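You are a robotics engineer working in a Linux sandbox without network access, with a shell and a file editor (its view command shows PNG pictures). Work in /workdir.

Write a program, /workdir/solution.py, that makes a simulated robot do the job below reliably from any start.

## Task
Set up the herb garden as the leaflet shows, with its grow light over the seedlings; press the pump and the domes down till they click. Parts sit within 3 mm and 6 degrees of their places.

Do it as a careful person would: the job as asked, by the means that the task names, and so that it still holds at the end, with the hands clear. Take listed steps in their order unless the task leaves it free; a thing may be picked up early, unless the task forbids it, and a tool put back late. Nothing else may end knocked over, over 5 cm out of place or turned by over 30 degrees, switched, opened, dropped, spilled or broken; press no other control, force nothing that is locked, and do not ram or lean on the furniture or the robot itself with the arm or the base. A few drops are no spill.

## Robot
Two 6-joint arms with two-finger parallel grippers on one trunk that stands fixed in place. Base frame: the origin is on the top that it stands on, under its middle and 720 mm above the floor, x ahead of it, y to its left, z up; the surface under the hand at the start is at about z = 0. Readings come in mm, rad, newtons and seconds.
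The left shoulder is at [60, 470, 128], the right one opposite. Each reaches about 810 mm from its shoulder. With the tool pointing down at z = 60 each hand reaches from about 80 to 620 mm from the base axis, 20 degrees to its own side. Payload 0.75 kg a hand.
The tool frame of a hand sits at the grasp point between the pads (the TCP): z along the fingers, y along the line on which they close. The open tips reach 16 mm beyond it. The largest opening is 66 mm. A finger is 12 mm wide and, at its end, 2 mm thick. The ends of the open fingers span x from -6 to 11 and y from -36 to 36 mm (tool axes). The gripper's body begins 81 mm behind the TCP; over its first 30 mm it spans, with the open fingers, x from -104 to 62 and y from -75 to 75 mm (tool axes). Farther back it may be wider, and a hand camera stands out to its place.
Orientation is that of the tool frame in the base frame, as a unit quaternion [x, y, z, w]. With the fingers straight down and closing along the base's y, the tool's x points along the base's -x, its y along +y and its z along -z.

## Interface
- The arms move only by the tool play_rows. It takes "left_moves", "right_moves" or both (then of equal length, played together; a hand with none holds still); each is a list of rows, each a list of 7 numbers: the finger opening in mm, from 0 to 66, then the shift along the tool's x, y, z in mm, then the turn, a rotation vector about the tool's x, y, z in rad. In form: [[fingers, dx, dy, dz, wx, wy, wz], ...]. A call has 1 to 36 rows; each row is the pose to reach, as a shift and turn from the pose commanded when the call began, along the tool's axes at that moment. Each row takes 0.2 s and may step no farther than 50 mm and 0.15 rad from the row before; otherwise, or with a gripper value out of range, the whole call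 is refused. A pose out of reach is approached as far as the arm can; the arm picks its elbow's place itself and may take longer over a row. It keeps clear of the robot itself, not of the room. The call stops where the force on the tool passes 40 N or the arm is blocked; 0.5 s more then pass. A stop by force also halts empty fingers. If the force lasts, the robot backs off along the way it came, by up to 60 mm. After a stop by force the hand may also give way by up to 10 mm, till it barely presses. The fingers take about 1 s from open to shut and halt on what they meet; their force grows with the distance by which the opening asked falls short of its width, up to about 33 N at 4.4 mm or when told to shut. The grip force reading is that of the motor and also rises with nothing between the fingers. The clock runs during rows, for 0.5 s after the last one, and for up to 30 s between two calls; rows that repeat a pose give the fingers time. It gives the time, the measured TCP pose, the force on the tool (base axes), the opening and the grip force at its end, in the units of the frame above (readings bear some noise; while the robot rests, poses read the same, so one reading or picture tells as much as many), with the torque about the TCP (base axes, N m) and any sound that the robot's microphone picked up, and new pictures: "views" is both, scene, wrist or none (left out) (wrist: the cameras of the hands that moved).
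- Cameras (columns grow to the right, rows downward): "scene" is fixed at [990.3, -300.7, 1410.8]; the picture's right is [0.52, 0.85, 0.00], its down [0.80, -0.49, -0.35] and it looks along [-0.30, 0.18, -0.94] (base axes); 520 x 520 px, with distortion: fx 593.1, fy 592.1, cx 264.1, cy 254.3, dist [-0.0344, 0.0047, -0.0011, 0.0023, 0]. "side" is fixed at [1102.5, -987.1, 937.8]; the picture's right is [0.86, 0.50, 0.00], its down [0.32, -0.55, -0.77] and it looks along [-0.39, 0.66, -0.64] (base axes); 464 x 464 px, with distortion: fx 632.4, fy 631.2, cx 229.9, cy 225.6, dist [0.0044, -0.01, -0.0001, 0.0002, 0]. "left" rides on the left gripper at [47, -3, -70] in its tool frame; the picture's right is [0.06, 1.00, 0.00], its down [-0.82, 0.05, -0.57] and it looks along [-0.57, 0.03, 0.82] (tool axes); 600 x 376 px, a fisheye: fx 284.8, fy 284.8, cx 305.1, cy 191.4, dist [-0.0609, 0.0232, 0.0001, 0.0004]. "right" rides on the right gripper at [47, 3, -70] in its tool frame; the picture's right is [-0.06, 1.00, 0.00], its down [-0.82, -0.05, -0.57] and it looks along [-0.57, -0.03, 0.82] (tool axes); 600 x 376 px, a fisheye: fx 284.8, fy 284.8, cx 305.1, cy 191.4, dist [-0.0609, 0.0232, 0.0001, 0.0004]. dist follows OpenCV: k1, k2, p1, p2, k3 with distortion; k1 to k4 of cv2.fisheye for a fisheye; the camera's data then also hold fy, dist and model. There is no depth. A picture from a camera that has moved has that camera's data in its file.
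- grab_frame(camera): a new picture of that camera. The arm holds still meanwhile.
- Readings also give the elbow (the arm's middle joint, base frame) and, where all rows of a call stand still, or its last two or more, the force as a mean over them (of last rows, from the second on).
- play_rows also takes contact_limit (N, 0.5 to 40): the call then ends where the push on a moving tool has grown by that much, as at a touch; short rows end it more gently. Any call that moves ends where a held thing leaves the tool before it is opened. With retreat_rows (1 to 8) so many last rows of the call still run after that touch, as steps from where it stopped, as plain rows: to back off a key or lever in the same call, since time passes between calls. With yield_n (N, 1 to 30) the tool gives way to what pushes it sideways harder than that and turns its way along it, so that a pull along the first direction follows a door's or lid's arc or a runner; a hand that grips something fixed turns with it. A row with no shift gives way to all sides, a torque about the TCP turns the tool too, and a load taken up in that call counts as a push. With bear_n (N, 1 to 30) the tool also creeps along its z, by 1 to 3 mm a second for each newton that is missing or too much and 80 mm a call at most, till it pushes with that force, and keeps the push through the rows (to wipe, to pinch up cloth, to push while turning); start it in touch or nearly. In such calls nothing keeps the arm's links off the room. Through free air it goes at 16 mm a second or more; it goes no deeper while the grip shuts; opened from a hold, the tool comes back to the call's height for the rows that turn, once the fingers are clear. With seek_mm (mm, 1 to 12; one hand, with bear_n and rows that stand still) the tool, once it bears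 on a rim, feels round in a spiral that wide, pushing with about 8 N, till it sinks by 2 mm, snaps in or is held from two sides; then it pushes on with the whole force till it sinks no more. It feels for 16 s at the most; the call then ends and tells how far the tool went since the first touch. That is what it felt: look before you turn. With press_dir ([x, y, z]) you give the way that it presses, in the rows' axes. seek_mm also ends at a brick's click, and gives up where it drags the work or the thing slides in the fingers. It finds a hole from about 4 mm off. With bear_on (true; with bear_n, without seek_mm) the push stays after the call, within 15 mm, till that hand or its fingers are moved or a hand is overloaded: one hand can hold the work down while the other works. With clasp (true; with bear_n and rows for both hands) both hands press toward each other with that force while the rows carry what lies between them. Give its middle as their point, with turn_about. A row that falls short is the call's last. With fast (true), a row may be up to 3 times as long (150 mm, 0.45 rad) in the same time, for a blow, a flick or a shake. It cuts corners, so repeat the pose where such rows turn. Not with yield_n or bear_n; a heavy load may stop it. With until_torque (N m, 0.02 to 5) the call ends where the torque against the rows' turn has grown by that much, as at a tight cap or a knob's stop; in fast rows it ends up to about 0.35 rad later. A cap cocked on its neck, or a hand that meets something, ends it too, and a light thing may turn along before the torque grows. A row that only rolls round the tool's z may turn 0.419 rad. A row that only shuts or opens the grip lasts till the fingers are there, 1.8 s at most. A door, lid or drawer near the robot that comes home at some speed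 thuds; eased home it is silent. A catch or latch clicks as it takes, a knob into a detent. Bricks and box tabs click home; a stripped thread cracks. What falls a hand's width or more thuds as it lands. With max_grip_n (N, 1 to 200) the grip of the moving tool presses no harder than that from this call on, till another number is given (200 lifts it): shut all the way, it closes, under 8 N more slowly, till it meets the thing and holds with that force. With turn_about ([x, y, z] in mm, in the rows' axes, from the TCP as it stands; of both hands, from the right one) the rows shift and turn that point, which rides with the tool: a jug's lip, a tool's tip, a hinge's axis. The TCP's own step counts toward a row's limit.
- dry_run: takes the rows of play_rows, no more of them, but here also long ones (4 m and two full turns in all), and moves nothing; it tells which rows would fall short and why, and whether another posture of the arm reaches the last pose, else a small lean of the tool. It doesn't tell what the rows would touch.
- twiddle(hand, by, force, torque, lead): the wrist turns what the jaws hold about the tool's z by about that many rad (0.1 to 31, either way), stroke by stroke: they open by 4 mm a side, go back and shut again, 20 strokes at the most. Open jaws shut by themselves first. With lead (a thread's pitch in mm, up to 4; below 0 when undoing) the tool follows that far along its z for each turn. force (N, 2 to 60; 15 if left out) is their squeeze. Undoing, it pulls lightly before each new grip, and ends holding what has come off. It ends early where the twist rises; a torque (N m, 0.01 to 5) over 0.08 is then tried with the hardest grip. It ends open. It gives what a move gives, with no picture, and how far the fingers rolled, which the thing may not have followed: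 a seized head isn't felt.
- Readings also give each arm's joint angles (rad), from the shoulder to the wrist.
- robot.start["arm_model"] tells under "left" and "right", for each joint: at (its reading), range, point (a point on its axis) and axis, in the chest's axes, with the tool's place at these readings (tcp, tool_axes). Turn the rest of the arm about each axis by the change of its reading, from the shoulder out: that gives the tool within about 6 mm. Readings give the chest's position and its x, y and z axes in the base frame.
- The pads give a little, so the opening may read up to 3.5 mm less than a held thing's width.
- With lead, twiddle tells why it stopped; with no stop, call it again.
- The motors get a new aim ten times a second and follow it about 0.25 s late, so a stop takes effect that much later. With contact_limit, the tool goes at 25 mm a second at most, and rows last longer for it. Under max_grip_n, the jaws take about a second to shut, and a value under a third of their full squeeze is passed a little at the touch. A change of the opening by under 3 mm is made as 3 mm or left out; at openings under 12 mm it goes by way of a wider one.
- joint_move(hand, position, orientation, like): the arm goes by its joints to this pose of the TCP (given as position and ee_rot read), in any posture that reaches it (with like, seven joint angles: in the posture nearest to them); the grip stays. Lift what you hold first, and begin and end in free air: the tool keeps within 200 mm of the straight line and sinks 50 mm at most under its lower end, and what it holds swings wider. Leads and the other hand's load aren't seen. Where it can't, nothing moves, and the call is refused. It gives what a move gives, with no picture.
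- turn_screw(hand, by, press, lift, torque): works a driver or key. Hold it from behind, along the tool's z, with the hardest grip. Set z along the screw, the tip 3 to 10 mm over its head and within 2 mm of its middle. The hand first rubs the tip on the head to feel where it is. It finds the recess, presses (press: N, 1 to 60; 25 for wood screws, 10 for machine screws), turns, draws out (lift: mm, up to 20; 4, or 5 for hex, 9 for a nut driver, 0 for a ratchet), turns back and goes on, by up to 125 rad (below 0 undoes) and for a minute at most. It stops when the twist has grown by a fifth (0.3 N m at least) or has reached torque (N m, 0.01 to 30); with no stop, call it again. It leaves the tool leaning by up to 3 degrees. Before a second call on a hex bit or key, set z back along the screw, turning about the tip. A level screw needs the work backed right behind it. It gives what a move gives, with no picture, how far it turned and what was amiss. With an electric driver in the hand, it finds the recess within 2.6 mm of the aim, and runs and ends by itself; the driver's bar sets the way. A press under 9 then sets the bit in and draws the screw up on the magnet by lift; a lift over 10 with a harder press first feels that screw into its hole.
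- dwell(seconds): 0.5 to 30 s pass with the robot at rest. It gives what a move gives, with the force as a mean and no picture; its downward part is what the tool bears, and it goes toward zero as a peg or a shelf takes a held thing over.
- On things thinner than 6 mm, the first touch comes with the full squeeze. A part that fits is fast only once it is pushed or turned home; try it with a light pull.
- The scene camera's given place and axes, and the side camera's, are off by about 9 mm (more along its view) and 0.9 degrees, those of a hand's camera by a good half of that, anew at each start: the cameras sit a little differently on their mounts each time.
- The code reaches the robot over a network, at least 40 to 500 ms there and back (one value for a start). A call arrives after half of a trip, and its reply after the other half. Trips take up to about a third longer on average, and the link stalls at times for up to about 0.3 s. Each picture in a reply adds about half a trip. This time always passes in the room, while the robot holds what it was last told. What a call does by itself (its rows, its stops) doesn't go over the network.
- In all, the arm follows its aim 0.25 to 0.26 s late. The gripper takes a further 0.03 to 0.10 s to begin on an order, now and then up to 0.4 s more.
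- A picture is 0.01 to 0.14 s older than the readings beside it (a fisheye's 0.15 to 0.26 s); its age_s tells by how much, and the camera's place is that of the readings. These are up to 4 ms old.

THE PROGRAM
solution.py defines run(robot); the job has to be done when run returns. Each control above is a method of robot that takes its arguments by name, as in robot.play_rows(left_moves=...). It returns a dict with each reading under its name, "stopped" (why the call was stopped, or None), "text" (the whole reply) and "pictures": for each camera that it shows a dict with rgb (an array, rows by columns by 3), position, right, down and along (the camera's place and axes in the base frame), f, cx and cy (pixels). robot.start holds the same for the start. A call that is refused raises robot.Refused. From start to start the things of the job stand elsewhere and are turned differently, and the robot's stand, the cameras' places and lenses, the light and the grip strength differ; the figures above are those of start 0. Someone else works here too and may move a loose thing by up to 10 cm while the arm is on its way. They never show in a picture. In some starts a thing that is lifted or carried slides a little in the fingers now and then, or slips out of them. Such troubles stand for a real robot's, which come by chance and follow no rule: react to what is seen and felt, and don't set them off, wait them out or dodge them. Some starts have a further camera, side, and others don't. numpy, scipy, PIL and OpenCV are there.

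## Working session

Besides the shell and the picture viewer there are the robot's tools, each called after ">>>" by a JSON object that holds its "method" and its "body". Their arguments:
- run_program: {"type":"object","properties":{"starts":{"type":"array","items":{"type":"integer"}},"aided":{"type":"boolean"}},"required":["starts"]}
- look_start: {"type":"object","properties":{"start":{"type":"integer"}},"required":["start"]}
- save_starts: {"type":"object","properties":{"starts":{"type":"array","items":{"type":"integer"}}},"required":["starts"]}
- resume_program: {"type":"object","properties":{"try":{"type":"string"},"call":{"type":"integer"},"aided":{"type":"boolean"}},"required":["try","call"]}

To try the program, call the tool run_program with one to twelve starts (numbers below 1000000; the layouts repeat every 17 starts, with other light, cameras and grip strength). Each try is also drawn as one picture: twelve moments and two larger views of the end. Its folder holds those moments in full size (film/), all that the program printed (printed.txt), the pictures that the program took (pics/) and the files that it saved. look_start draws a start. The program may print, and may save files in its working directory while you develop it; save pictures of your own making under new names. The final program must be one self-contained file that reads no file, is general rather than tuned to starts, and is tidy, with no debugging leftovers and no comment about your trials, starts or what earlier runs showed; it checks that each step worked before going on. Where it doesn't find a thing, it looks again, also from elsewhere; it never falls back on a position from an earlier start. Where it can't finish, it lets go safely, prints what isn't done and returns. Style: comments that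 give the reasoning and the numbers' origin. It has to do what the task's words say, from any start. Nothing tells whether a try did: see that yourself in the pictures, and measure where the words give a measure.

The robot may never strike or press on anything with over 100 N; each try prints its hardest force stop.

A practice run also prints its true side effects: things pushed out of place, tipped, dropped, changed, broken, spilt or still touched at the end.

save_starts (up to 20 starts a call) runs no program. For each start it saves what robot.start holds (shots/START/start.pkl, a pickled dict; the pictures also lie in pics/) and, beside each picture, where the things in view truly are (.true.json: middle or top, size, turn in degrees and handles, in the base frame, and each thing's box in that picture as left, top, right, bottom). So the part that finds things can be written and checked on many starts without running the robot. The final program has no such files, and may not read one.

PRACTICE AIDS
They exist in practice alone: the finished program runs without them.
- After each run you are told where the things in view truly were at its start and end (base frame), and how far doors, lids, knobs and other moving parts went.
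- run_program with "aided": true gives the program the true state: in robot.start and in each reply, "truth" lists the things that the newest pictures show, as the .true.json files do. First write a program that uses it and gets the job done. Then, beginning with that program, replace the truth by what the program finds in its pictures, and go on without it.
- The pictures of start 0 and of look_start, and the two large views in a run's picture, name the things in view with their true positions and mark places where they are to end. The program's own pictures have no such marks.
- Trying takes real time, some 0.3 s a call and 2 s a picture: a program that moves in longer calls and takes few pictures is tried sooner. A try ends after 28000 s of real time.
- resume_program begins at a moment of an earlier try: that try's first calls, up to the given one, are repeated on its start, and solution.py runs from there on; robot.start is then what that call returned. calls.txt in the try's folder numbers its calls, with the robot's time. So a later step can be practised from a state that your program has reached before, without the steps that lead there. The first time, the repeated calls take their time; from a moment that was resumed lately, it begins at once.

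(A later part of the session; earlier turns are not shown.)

```bash
cd /workdir && sed -n 370,445p runs/028_start2039/calls.txt | tr '\n' ';'; echo; ls runs/028_start2039/pics | grep png | sed -n '120,175p' | tr '\n' ' '; cat mont.py; cat e8.py; cat e5.py
```

```text
370 702.2 s play_rows;371 704.2 s play_rows;372 705.5 s play_rows;373 706.8 s play_rows;374 709.0 s play_rows;375 710.0 s play_rows;376 711.6 s play_rows;377 711.7 s grab_frame;378 715.9 s play_rows;379 719.5 s play_rows;380 719.6 s grab_frame;381 721.2 s play_rows;382 722.4 s play_rows;383 723.9 s play_rows;384 725.5 s play_rows;385 727.0 s play_rows;386 728.2 s play_rows;387 729.7 s play_rows;388 730.7 s play_rows;389 731.9 s play_rows;390 733.5 s play_rows;391 738.2 s play_rows;392 739.7 s play_rows;393 743.8 s play_rows;394 744.1 s grab_frame;395 749.1 s play_rows;396 749.2 s grab_frame;397 753.2 s play_rows;398 757.0 s play_rows;399 757.2 s grab_frame;400 758.5 s play_rows;401 760.3 s play_rows;402 761.6 s play_rows;403 764.3 s play_rows;404 765.3 s play_rows;405 767.0 s play_rows;406 767.0 s grab_frame;407 771.8 s play_rows;408 776.2 s play_rows;409 780.1 s play_rows;410 780.2 s grab_frame;411 780.5 s grab_frame;412 782.3 s play_rows;413 782.4 s grab_frame;414 782.7 s grab_frame;415 784.3 s play_rows;416 785.5 s play_rows;417 786.7 s play_rows;418 788.4 s play_rows;419 790.0 s play_rows;420 792.1 s play_rows;421 793.8 s play_rows;422 794.8 s play_rows;423 796.0 s play_rows;424 798.1 s play_rows;425 801.9 s play_rows;426 803.8 s play_rows;427 803.9 s grab_frame;428 808.3 s play_rows;429 808.5 s grab_frame;430 814.0 s play_rows;431 814.1 s grab_frame;432 819.8 s play_rows;433 819.9 s grab_frame;434 823.0 s play_rows;435 823.1 s grab_frame;436 828.9 s play_rows;437 829.0 s grab_frame;438 833.4 s play_rows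;439 833.6 s grab_frame;440 838.8 s play_rows;441 838.9 s grab_frame;442 845.8 s play_rows;443 846.8 s play_rows;444 849.9 s play_rows;445 850.0 s grab_frame;
381_right.png 384_right.png 385_left.png 388_right.png 389_left.png 404_right.png 406_right.png 411_left.png 413_left.png 416_left.png 424_left.png 427_left.png 442_right.png 444_right.png 447_right.png 455_right.png 459_right.png 460_left.png 462_right.png 463_left.png 476_right.png 479_right.png 481_right.png 483_right.png 485_right.png 487_right.png 489_right.png 491_right.png 495_left.png 498_left.png 501_left.png 508_left.png 511_left.png 524_right.png 526_right.png 528_right.png 535_right.png 538_right.png 539_left.png 544_right.png 545_left.png 550_right.png 561_right.png 563_right.png 565_right.png 573_right.png 577_right.png 578_left.png 583_right.png 584_left.png 588_right.png 600_right.png 602_right.png 604_right.png 612_right.png 615_right.png import sys, cv2, numpy as np, os
def mont(ims, cols, out, scale=1.0, labels=None):
    ims=[cv2.resize(i,None,fx=scale,fy=scale,interpolation=cv2.INTER_CUBIC) if scale!=1 else i.copy() for i in ims]
    h=max(i.shape[0] for i in ims); w=max(i.shape[1] for i in ims)
    rows=(len(ims)+cols-1)//cols
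    M=np.zeros((rows*h,cols*w,3),np.uint8)
    for k,i in enumerate(ims):
        i=np.ascontiguousarray(i)
        if labels: cv2.putText(i,str(labels[k]),(4,18),0,0.6,(0,255,255),2)
        M[k//cols*h:k//cols*h+i.shape[0],k%cols*w:k%cols*w+i.shape[1]]=i
    cv2.imwrite(out,M)
if __name__=='__main__':
    out,cols,scale=sys.argv[1],int(sys.argv[2]),float(sys.argv[3])
    mont([cv2.imread(f) for f in sys.argv[4:]],cols,out,scale,[os.path.basename(f)[:-4] for f in sys.argv[4:]])
import copy, json, re
STATE=dict(calls=0,n=0,depth=0,t=0.0)
RESUME={1145:'023_start2010/cp10',1239:'023_start2011/cp10',1285:'023_start2012/cp10'}
STOP_AFTER=12

LENIENT=()
class Spy:
    def __init__(s,robot): s.r=robot; s.start=robot.start; s.Refused=robot.Refused; s.truth={}
    def _done(s,rep):
        STATE['calls']+=1; STATE['t']=rep.get('time_s',STATE['t'])
        if rep.get('truth'): s.truth=rep['truth']
        return rep
    def grab_frame(s,**k): return s._done(s.r.grab_frame(**k))
    def play_rows(s,**k):
        rep=s._done(s.r.play_rows(**k))
        extra=[l for l in rep['text'].split('\n') if not re.match(r'(time_s|left_|right_|chest|(left|right) joints allow)',l) and l.strip() and 'stops so far' not in l]
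        if extra or rep['stopped']: L('  REPLY',rep['stopped'],extra)
        return rep
def L(*a): log('%4d %4.0f'%(STATE['calls'],STATE['t']),' '*STATE['depth']+' '.join(map(str,a)))
def brief(a):
    if isinstance(a,Arm): return a.side[0].upper()
    if isinstance(a,Thing): return '%s%s'%(a.kind,a.centre.round(1))
    if isinstance(a,np.ndarray): return str(a[:3,3].round(1)) if a.shape==(4,4) else str(a.round(1)) if a.size<7 else '..'
    if isinstance(a,View): return 'v%d'%a.n
    if isinstance(a,(list,tuple)): return '['+' '.join(map(brief,a))+']'
    if isinstance(a,(float,np.floating)): return '%.2f'%a
    return str(a) if isinstance(a,(int,str,bool,np.bool_,Exception,type(None))) else '?'
def traced(cls,name,after=None,enter=True):
    f=getattr(cls,name)
    def g(self,*a,**k):
        if enter: L(name,*map(brief,a))
        STATE['depth']+=1
        try: r=f(self,*a,**k)
        except Exception as e: L('!!',name,repr(e)); raise
        finally: STATE['depth']-=1
        if after: L('='+name,after(self,r,*a))
        return r
    setattr(cls,name,g)
def light_view(v):
    d={k:x for k,x in v.__dict__.items() if k not in('cache','rgb','cover')}
    d['cover']=[(c.kind,c.pose,getattr(c.shape,'key',None),id(c.original)) for c in v.cover]
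    return d
_hs=hand_shape
def hand_shape(o,whole=True):
    s=_hs(o,whole); s.key=(o,whole); return s
_fit=fit
def fit(freedoms,views,scenery,reaches,slack=0.7):
    things=list({t:0 for f in freedoms for t in f.things}); before={t:t.pose for t in things+scenery}
    r=_fit(freedoms,views,scenery,reaches,slack)
    if STATE.get('quiet'): return r
    STATE['n']+=1
    with open('fits.pkl','ab') as f:
        pickle.dump(dict(n=STATE['n'],calls=STATE['calls'],views=[light_view(v) for v in views],things={id(t):(t.kind,p,t.pose) for t,p in before.items()},scenery=[id(t) for t in scenery],
            freedoms=[([id(t) for t in fr.things],fr.pivot,fr.spread) for fr in freedoms],reaches=reaches,slack=slack,cams=r,truth=STATE['spy'].truth),f)
    heads=list({fr.things[0]:0 for fr in freedoms})
    L('fit#%d'%STATE['n'],[v.n for v in views],' | '.join('%s %.2f%s d%s r%s'%(t.kind,t.support,np.round(t.supports,1),(t.centre-apply(before[t],t.middle)).round(1),(twist_to(before[t],t.pose)[:3]/DEG).round(1)) for t in heads))
    return r
_search=search
def search(kind,volume,scenery,last=None):
    STATE['quiet']=True
    try: t=_search(kind,volume,scenery,last)
    finally: STATE['quiet']=False
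    L('search',kind,t and '%s %.2f up %.2f'%(t.centre.round(),t.support,t.pose[2,2])); return t
_look=Watcher.look
def look(self,arm):
    v=_look(self,arm); v.n=STATE['calls']; os.makedirs('v',exist_ok=True); cv2.imwrite('v/%d.png'%v.n,v.rgb[...,::-1]); return v
Watcher.look=look
def off(G,part,seat):
    F=inverse(G.tank.pose@seat)@part.pose
    return 'off %s tilt %s'%(F[:3,3].round(1),(turn_of(F[:3,:3])/DEG).round(1))
def tru(G,kind):
    T=[t for t in (STATE['spy'].truth if STATE.get('spy') else []) if isinstance(t,dict)]
    tank=[t for t in T if 'tank' in t['name']]
    if not tank: return ''
    F=pose(np.r_[tank[0]['centre'][:2],0],rot_z(np.arctan2(G.tank.pose[1,0],G.tank.pose[0,0])))@pose(13.8*X)
    key={'seedling':'basil','light':'grow light'}.get(kind,kind)
    return 'TRUE '+' '.join('%s z%s t%s'%(local(F,t['centre'])[:2].round(),t['foot_top_z'],t['tilt']) for t in T if key in t['name'] and (np.abs(local(F,t['centre'])[:2])<[150,60]).all())
for n in 'survey find_again lift set_down hand_over insert recover draw_tank nudge'.split(): traced(Gardener,n)
traced(Gardener,'grip',lambda G,r,arm,part,g,w:'opening %.1f lean %.0f camup %.1f at %s'%(arm.opening,angle_between(arm.tool[:3,2],-Z)/DEG,arm.tool[2,0],apply(g,CONTACT).round()),False)
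traced(Gardener,'plan',lambda G,r,*a:brief(r),False)
traced(Gardener,'watch',lambda G,r,*a:len(r),False)
traced(Gardener,'sight',lambda G,r,arm,seat,*w:off(G,arm.held,seat)+' w %.1f slip %s'%(arm.opening,(arm.tool[:3,:3]@(arm.in_hand-arm.gripped)[:3,3]).round(1)),False)
traced(Gardener,'enter',None)
traced(Gardener,'press_home',lambda G,r,arm,seat,*a:'%s h %.1f'%(r,G.height(arm,seat)),False)
traced(Gardener,'reached',lambda G,r,*a:'%.1f'%r,False)
traced(Gardener,'sits',lambda G,r,part:'%s %s %s'%(r,off(G,part,G.seats[part]),tru(G,part.kind)),False)
_straight=Arm.straight
def straight(A,goal,step=12,free=True):
    _straight(A,goal,step,free)
    if step==4: L('tap',(A.tool[:3,3]-goal[:3,3]).round(1))
Arm.straight=straight
traced(Arm,'lower',lambda A,r,goal,st:'%s %s'%(r,(A.tool[:3,3]-goal[:3,3]).round(1)),False)
traced(Arm,'push',lambda A,r,q,p,f:'%s %s F%s'%(f[2],(A.tool[:3,3]).round(1),A.reply[A.side+'_ft_force']),False)
_follow=Arm.follow
def follow(A,path,free=True):
    a=(A.reading,A.command); _follow(A,path,free)
    with open('moves.pkl','ab') as f: pickle.dump((STATE['calls'],A.side,A.held and A.held.kind,free,len(path),*a,np.asarray(path)[-1]-A.errors[:6],A.reading),f)
Arm.follow=follow
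_install=Gardener.install
def install(self,kind,seat):
    k=STATE['step']=STATE.get('step',0)+1
    if k<STATE.get('skip',0): return
    if k>STOP_AFTER: raise Trouble('dev stop')
    r=self.robot; self.robot=None; keep=[(a,a.reply) for a in self.arms.values()]
    for a in self.arms.values(): a.robot=None; a.reply={}
    with open('cp%d.pkl'%k,'wb') as f: Pk(f).dump(dict(G={n:x for n,x in self.__dict__.items() if n!='survey'},calls=STATE['calls'],step=k))
    self.robot=r
    for a,rep in keep: a.robot=r; a.reply=rep
    L('######## step',k,kind,'cpu %.0f'%time.process_time()); t0=STATE['t']
    try: _install(self,kind,seat); STATE.setdefault('res',[]).append('%s %.0f'%(kind[:4],STATE['t']-t0))
    except Trouble as e:
        STATE.setdefault('res',[]).append('%s FAIL'%kind[:4])
        if k<4 or isinstance(e,Lost): raise
        for a in self.arms.values():
            if a.held: self.set_down(a)
Gardener.install=install
_sits=Gardener.sits
Gardener.sits=lambda G,part:_sits(G,part) or (part.kind in LENIENT and norm(part.centre-apply(G.tank.pose@G.seats[part],part.middle))<9)
_print=print
def print(*a,**k):
    if 'trying again' in str(a[0]): L('TROUBLE',*a)
    else: _print(*a,**k)
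class Pk(pickle.Pickler):
    def reducer_override(s,o): return (eval,(o.__name__,)) if isinstance(o,type) and o.__name__ in('Thing','Shape','Arm','View') else NotImplemented
def run(robot):
    tm=watchdog(5400); spy=STATE['spy']=Spy(robot)
    try:
        if RESUME and robot.start['time_s']>5:
            C=pickle.load(open('/workdir/runs/%s.pkl'%RESUME[min(RESUME,key=lambda t:abs(t-robot.start['time_s']))],'rb')); G=Gardener.__new__(Gardener); G.__dict__.update(C['G']); G.robot=spy
            for t in G.things:
                if t.kind in SHAPES: t.shape=SHAPES[t.kind]
            for a in G.arms.values(): a.robot=spy; a.note(robot.start); a.command=a.reading-sag(a.reading); a.asked=a.opening
            G.__dict__.setdefault('tried',[]); G.__dict__.setdefault('first_place',G.tank.centre)
            STATE.update(calls=C['calls'],skip=C['step']); G.survey=lambda:None
        else: G=Gardener(spy)
        G.work(); G.withdraw(); print('DONE',G.undone())
    except Exception as e:
        log(traceback.format_exc()); print('END',repr(e)[:100])
    L('cpu',time.process_time()); print(STATE.get('res'))
    tm.cancel()
_sight2=Gardener.sight
def sight2(G,arm,seat,*a):
    _sight2(G,arm,seat,*a)
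    if STATE.get('centring'):
        F=G.tank.pose@seat@pose(axes=seat[:3,:3].T)
        L('CENTRE dome',local(F,arm.held.pose[:3,3]).round(1),'pot',local(F,G.host('dome',seat).pose[:3,3]).round(1),'tool',arm.tool[:3,3].round(1))
Gardener.sight=sight2
_centre=Gardener.centre
def centre(G,*a):
    STATE['centring']=True
    try: _centre(G,*a)
    finally: STATE['centring']=False
Gardener.centre=centre
_sits3=Gardener.sits
def sits3(G,part):
    L('FINAL',part.kind,(local(G.tank.pose,part.centre)-G.seats[part][:3,3])[:2].round(1)); return _sits3(G,part)
Gardener.sits=sits3
import copy, json, re
STATE=dict(calls=0,n=0,depth=0,t=0.0)
RESUME=None   # path of a checkpoint
STOP_AFTER=99

LENIENT=()
class Spy:
    def __init__(s,robot): s.r=robot; s.start=robot.start; s.Refused=robot.Refused; s.truth={}
    def _done(s,rep):
        STATE['calls']+=1; STATE['t']=rep.get('time_s',STATE['t'])
        if rep.get('truth'): s.truth=rep['truth']
        return rep
    def grab_frame(s,**k): return s._done(s.r.grab_frame(**k))
    def play_rows(s,**k):
        rep=s._done(s.r.play_rows(**k))
        extra=[l for l in rep['text'].split('\n') if not re.match(r'(time_s|left_|right_|chest|(left|right) joints allow)',l) and l.strip() and 'stops so far' not in l]
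        if extra or rep['stopped']: L('  REPLY',rep['stopped'],extra)
        return rep
def L(*a): log('%4d %4.0f'%(STATE['calls'],STATE['t']),' '*STATE['depth']+' '.join(map(str,a)))
def brief(a):
    if isinstance(a,Arm): return a.side[0].upper()
    if isinstance(a,Thing): return '%s%s'%(a.kind,a.centre.round(1))
    if isinstance(a,np.ndarray): return str(a[:3,3].round(1)) if a.shape==(4,4) else str(a.round(1)) if a.size<7 else '..'
    if isinstance(a,View): return 'v%d'%a.n
    if isinstance(a,(list,tuple)): return '['+' '.join(map(brief,a))+']'
    if isinstance(a,(float,np.floating)): return '%.2f'%a
    return str(a) if isinstance(a,(int,str,bool,np.bool_,Exception,type(None))) else '?'
def traced(cls,name,after=None,enter=True):
    f=getattr(cls,name)
    def g(self,*a,**k):
        if enter: L(name,*map(brief,a))
        STATE['depth']+=1
        try: r=f(self,*a,**k)
        except Exception as e: L('!!',name,repr(e)); raise
        finally: STATE['depth']-=1
        if after: L('='+name,after(self,r,*a))
        return r
    setattr(cls,name,g)
def light_view(v):
    d={k:x for k,x in v.__dict__.items() if k not in('cache','rgb','cover')}
    d['cover']=[(c.kind,c.pose,getattr(c.shape,'key',None),id(c.original)) for c in v.cover]
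    return d
_hs=hand_shape
def hand_shape(o,whole=True):
    s=_hs(o,whole); s.key=(o,whole); return s
_fit=fit
def fit(freedoms,views,scenery,reaches,slack=0.7):
    things=list({t:0 for f in freedoms for t in f.things}); before={t:t.pose for t in things+scenery}
    r=_fit(freedoms,views,scenery,reaches,slack)
    if STATE.get('quiet'): return r
    STATE['n']+=1
    with open('fits.pkl','ab') as f:
        pickle.dump(dict(n=STATE['n'],calls=STATE['calls'],views=[light_view(v) for v in views],things={id(t):(t.kind,p,t.pose) for t,p in before.items()},scenery=[id(t) for t in scenery],
            freedoms=[([id(t) for t in fr.things],fr.pivot,fr.spread) for fr in freedoms],reaches=reaches,slack=slack,cams=r,truth=STATE['spy'].truth),f)
    heads=list({fr.things[0]:0 for fr in freedoms})
    L('fit#%d'%STATE['n'],[v.n for v in views],' | '.join('%s %.2f%s d%s r%s'%(t.kind,t.support,np.round(t.supports,1),(t.centre-apply(before[t],t.middle)).round(1),(twist_to(before[t],t.pose)[:3]/DEG).round(1)) for t in heads))
    return r
_search=search
def search(kind,volume,scenery,last=None):
    STATE['quiet']=True
    try: t=_search(kind,volume,scenery,last)
    finally: STATE['quiet']=False
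    L('search',kind,t and '%s %.2f up %.2f'%(t.centre.round(),t.support,t.pose[2,2])); return t
_look=Watcher.look
def look(self,arm):
    v=_look(self,arm); v.n=STATE['calls']; os.makedirs('v',exist_ok=True); cv2.imwrite('v/%d.png'%v.n,v.rgb[...,::-1]); return v
Watcher.look=look
def off(G,part,seat):
    F=inverse(G.tank.pose@seat)@part.pose
    return 'off %s tilt %s'%(F[:3,3].round(1),(turn_of(F[:3,:3])/DEG).round(1))
def tru(G,kind):
    T=[t for t in (STATE['spy'].truth if STATE.get('spy') else []) if isinstance(t,dict)]
    tank=[t for t in T if 'tank' in t['name']]
    if not tank: return ''
    F=pose(np.r_[tank[0]['centre'][:2],0],rot_z(np.arctan2(G.tank.pose[1,0],G.tank.pose[0,0])))@pose(13.8*X)
    key={'seedling':'basil','light':'grow light'}.get(kind,kind)
    return 'TRUE '+' '.join('%s z%s t%s'%(local(F,t['centre'])[:2].round(),t['foot_top_z'],t['tilt']) for t in T if key in t['name'] and (np.abs(local(F,t['centre'])[:2])<[150,60]).all())
for n in 'survey find_again lift set_down hand_over insert recover draw_tank nudge'.split(): traced(Gardener,n)
traced(Gardener,'grip',lambda G,r,arm,part,g,w:'opening %.1f lean %.0f camup %.1f at %s'%(arm.opening,angle_between(arm.tool[:3,2],-Z)/DEG,arm.tool[2,0],apply(g,CONTACT).round()),False)
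traced(Gardener,'plan',lambda G,r,*a:brief(r),False)
traced(Gardener,'watch',lambda G,r,*a:len(r),False)
traced(Gardener,'sight',lambda G,r,arm,seat,*w:off(G,arm.held,seat)+' w %.1f slip %s'%(arm.opening,(arm.tool[:3,:3]@(arm.in_hand-arm.gripped)[:3,3]).round(1)),False)
traced(Gardener,'enter',None)
traced(Gardener,'press_home',lambda G,r,arm,seat,*a:'%s h %.1f'%(r,G.height(arm,seat)),False)
traced(Gardener,'reached',lambda G,r,*a:'%.1f'%r,False)
traced(Gardener,'sits',lambda G,r,part:'%s %s %s'%(r,off(G,part,G.seats[part]),tru(G,part.kind)),False)
_straight=Arm.straight
def straight(A,goal,step=12,free=True):
    _straight(A,goal,step,free)
    if step==4: L('tap',(A.tool[:3,3]-goal[:3,3]).round(1))
Arm.straight=straight
traced(Arm,'lower',lambda A,r,goal,st:'%s %s'%(r,(A.tool[:3,3]-goal[:3,3]).round(1)),False)
traced(Arm,'push',lambda A,r,q,p,f:'%s %s F%s'%(f[2],(A.tool[:3,3]).round(1),A.reply[A.side+'_ft_force']),False)
_follow=Arm.follow
def follow(A,path,free=True):
    a=(A.reading,A.command); _follow(A,path,free)
    with open('moves.pkl','ab') as f: pickle.dump((STATE['calls'],A.side,A.held and A.held.kind,free,len(path),*a,np.asarray(path)[-1]-A.errors[:6],A.reading),f)
Arm.follow=follow
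_install=Gardener.install
def install(self,kind,seat):
    k=STATE['step']=STATE.get('step',0)+1
    if k<STATE.get('skip',0): return
    if k>STOP_AFTER: raise Trouble('dev stop')
    r=self.robot; self.robot=None; keep=[(a,a.reply) for a in self.arms.values()]
    for a in self.arms.values(): a.robot=None; a.reply={}
    with open('cp%d.pkl'%k,'wb') as f: Pk(f).dump(dict(G={n:x for n,x in self.__dict__.items() if n!='survey'},calls=STATE['calls'],step=k))
    self.robot=r
    for a,rep in keep: a.robot=r; a.reply=rep
    L('######## step',k,kind,'cpu %.0f'%time.process_time()); t0=STATE['t']
    try: _install(self,kind,seat); STATE.setdefault('res',[]).append('%s %.0f'%(kind[:4],STATE['t']-t0))
    except Trouble as e:
        STATE.setdefault('res',[]).append('%s FAIL'%kind[:4])
        if k<4 or isinstance(e,Lost): raise
        for a in self.arms.values():
            if a.held: self.set_down(a)
Gardener.install=install
_sits=Gardener.sits
Gardener.sits=lambda G,part:_sits(G,part) or (part.kind in LENIENT and norm(part.centre-apply(G.tank.pose@G.seats[part],part.middle))<9)
_print=print
def print(*a,**k):
    if 'trying again' in str(a[0]): L('TROUBLE',*a)
    else: _print(*a,**k)
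class Pk(pickle.Pickler):
    def reducer_override(s,o): return (eval,(o.__name__,)) if isinstance(o,type) and o.__name__ in('Thing','Shape','Arm','View') else NotImplemented
def run(robot):
    tm=watchdog(5400); spy=STATE['spy']=Spy(robot)
    try:
        if RESUME and robot.start['time_s']>5:
            C=pickle.load(open(RESUME,'rb')); G=Gardener.__new__(Gardener); G.__dict__.update(C['G']); G.robot=spy
            for t in G.things:
                if t.kind in SHAPES: t.shape=SHAPES[t.kind]
            for a in G.arms.values(): a.robot=spy; a.note(robot.start); a.command=a.reading-sag(a.reading); a.asked=a.opening
            G.__dict__.setdefault('tried',[]); G.__dict__.setdefault('first_place',G.tank.centre)
            STATE.update(calls=C['calls'],skip=C['step']); G.survey=lambda:None
        else: G=Gardener(spy)
        G.work(); G.withdraw(); print('DONE',G.undone())
    except Exception as e:
        log(traceback.format_exc()); print('END',repr(e)[:100])
    L('cpu',time.process_time()); print(STATE.get('res'))
    tm.cancel()
_sits3=Gardener.sits
def sits3(G,part):
    L('FINAL',part.kind,(local(G.tank.pose,part.centre)-G.seats[part][:3,3])[:2].round(1)); return _sits3(G,part)
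Gardener.sits=sits3
```

```bash
cd /workdir && P=runs/028_start2039/pics; python3 mont.py view/m.png 3 0.85 $P/535_right.png $P/538_right.png $P/539_left.png $P/544_right.png $P/545_left.png $P/550_right.png $P/561_right.png $P/563_right.png $P/565_right.png $P/573_right.png $P/577_right.png $P/578_left.png; grep -c grab runs/028_start2039/calls.txt; grep -n grab runs/028_start2039/calls.txt | awk '{print $1}' | cut -d: -f2 > /tmp/g.txt; ls $P | grep png | grep -v ^000 | sort -n > /tmp/p.txt; paste /tmp/g.txt /tmp/p.txt | sed -n '135,175p' | tr '\n' ';'
```

```text
200
414	463_left.png;427	476_right.png;429	479_right.png;431	481_right.png;433	483_right.png;435	485_right.png;437	487_right.png;439	489_right.png;441	491_right.png;445	495_left.png;447	498_left.png;450	501_left.png;457	508_left.png;460	511_left.png;472	524_right.png;474	526_right.png;476	528_right.png;483	535_right.png;486	538_right.png;487	539_left.png;492	544_right.png;493	545_left.png;497	550_right.png;508	561_right.png;510	563_right.png;512	565_right.png;520	573_right.png;523	577_right.png;524	578_left.png;529	583_right.png;530	584_left.png;534	588_right.png;546	600_right.png;548	602_right.png;550	604_right.png;557	612_right.png;560	615_right.png;561	616_left.png;566	621_right.png;567	622_left.png;571	626_right.png;
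```

View /workdir/view/m.png

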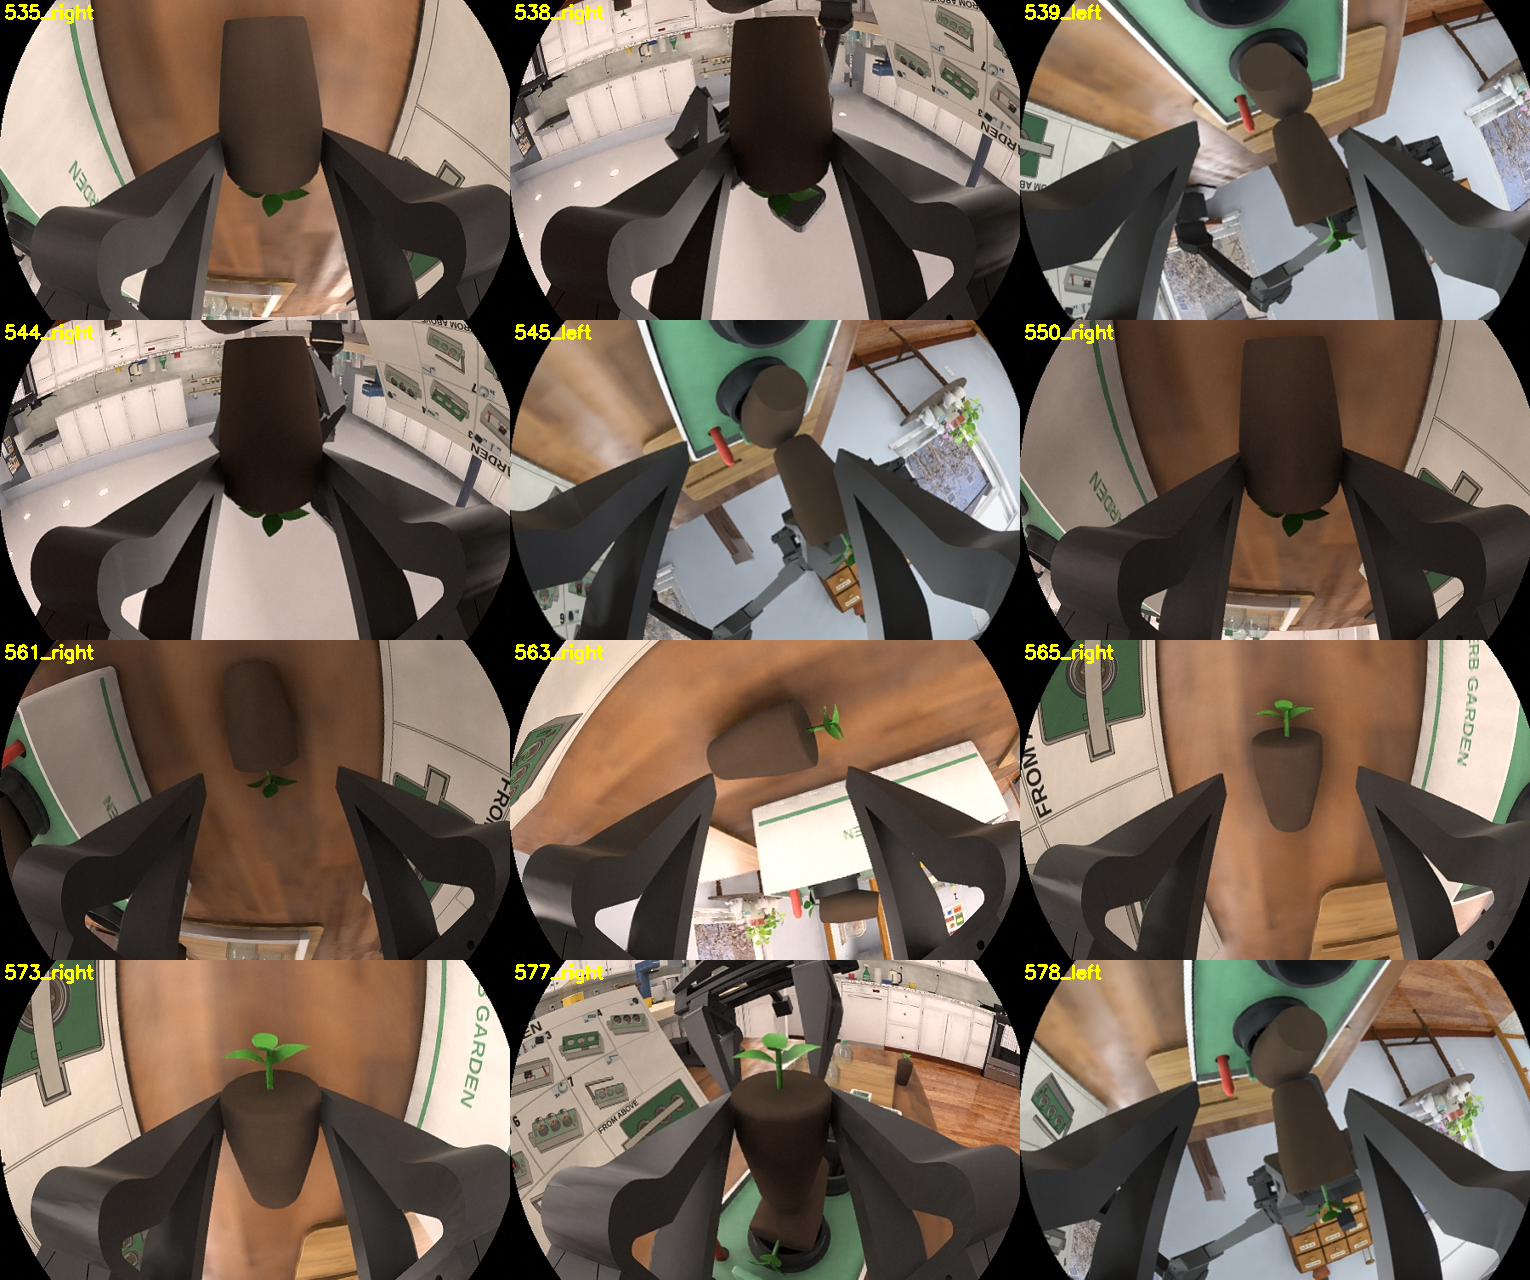

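```bash
cd /workdir && P=runs/028_start2039/pics; python3 mont.py view/m.png 3 0.85 $P/442_right.png $P/444_right.png $P/447_right.png $P/455_right.png $P/459_right.png $P/460_left.png $P/462_right.png $P/463_left.png $P/476_right.png $P/479_right.png $P/481_right.png $P/483_right.png
```

```text
(no output)
```

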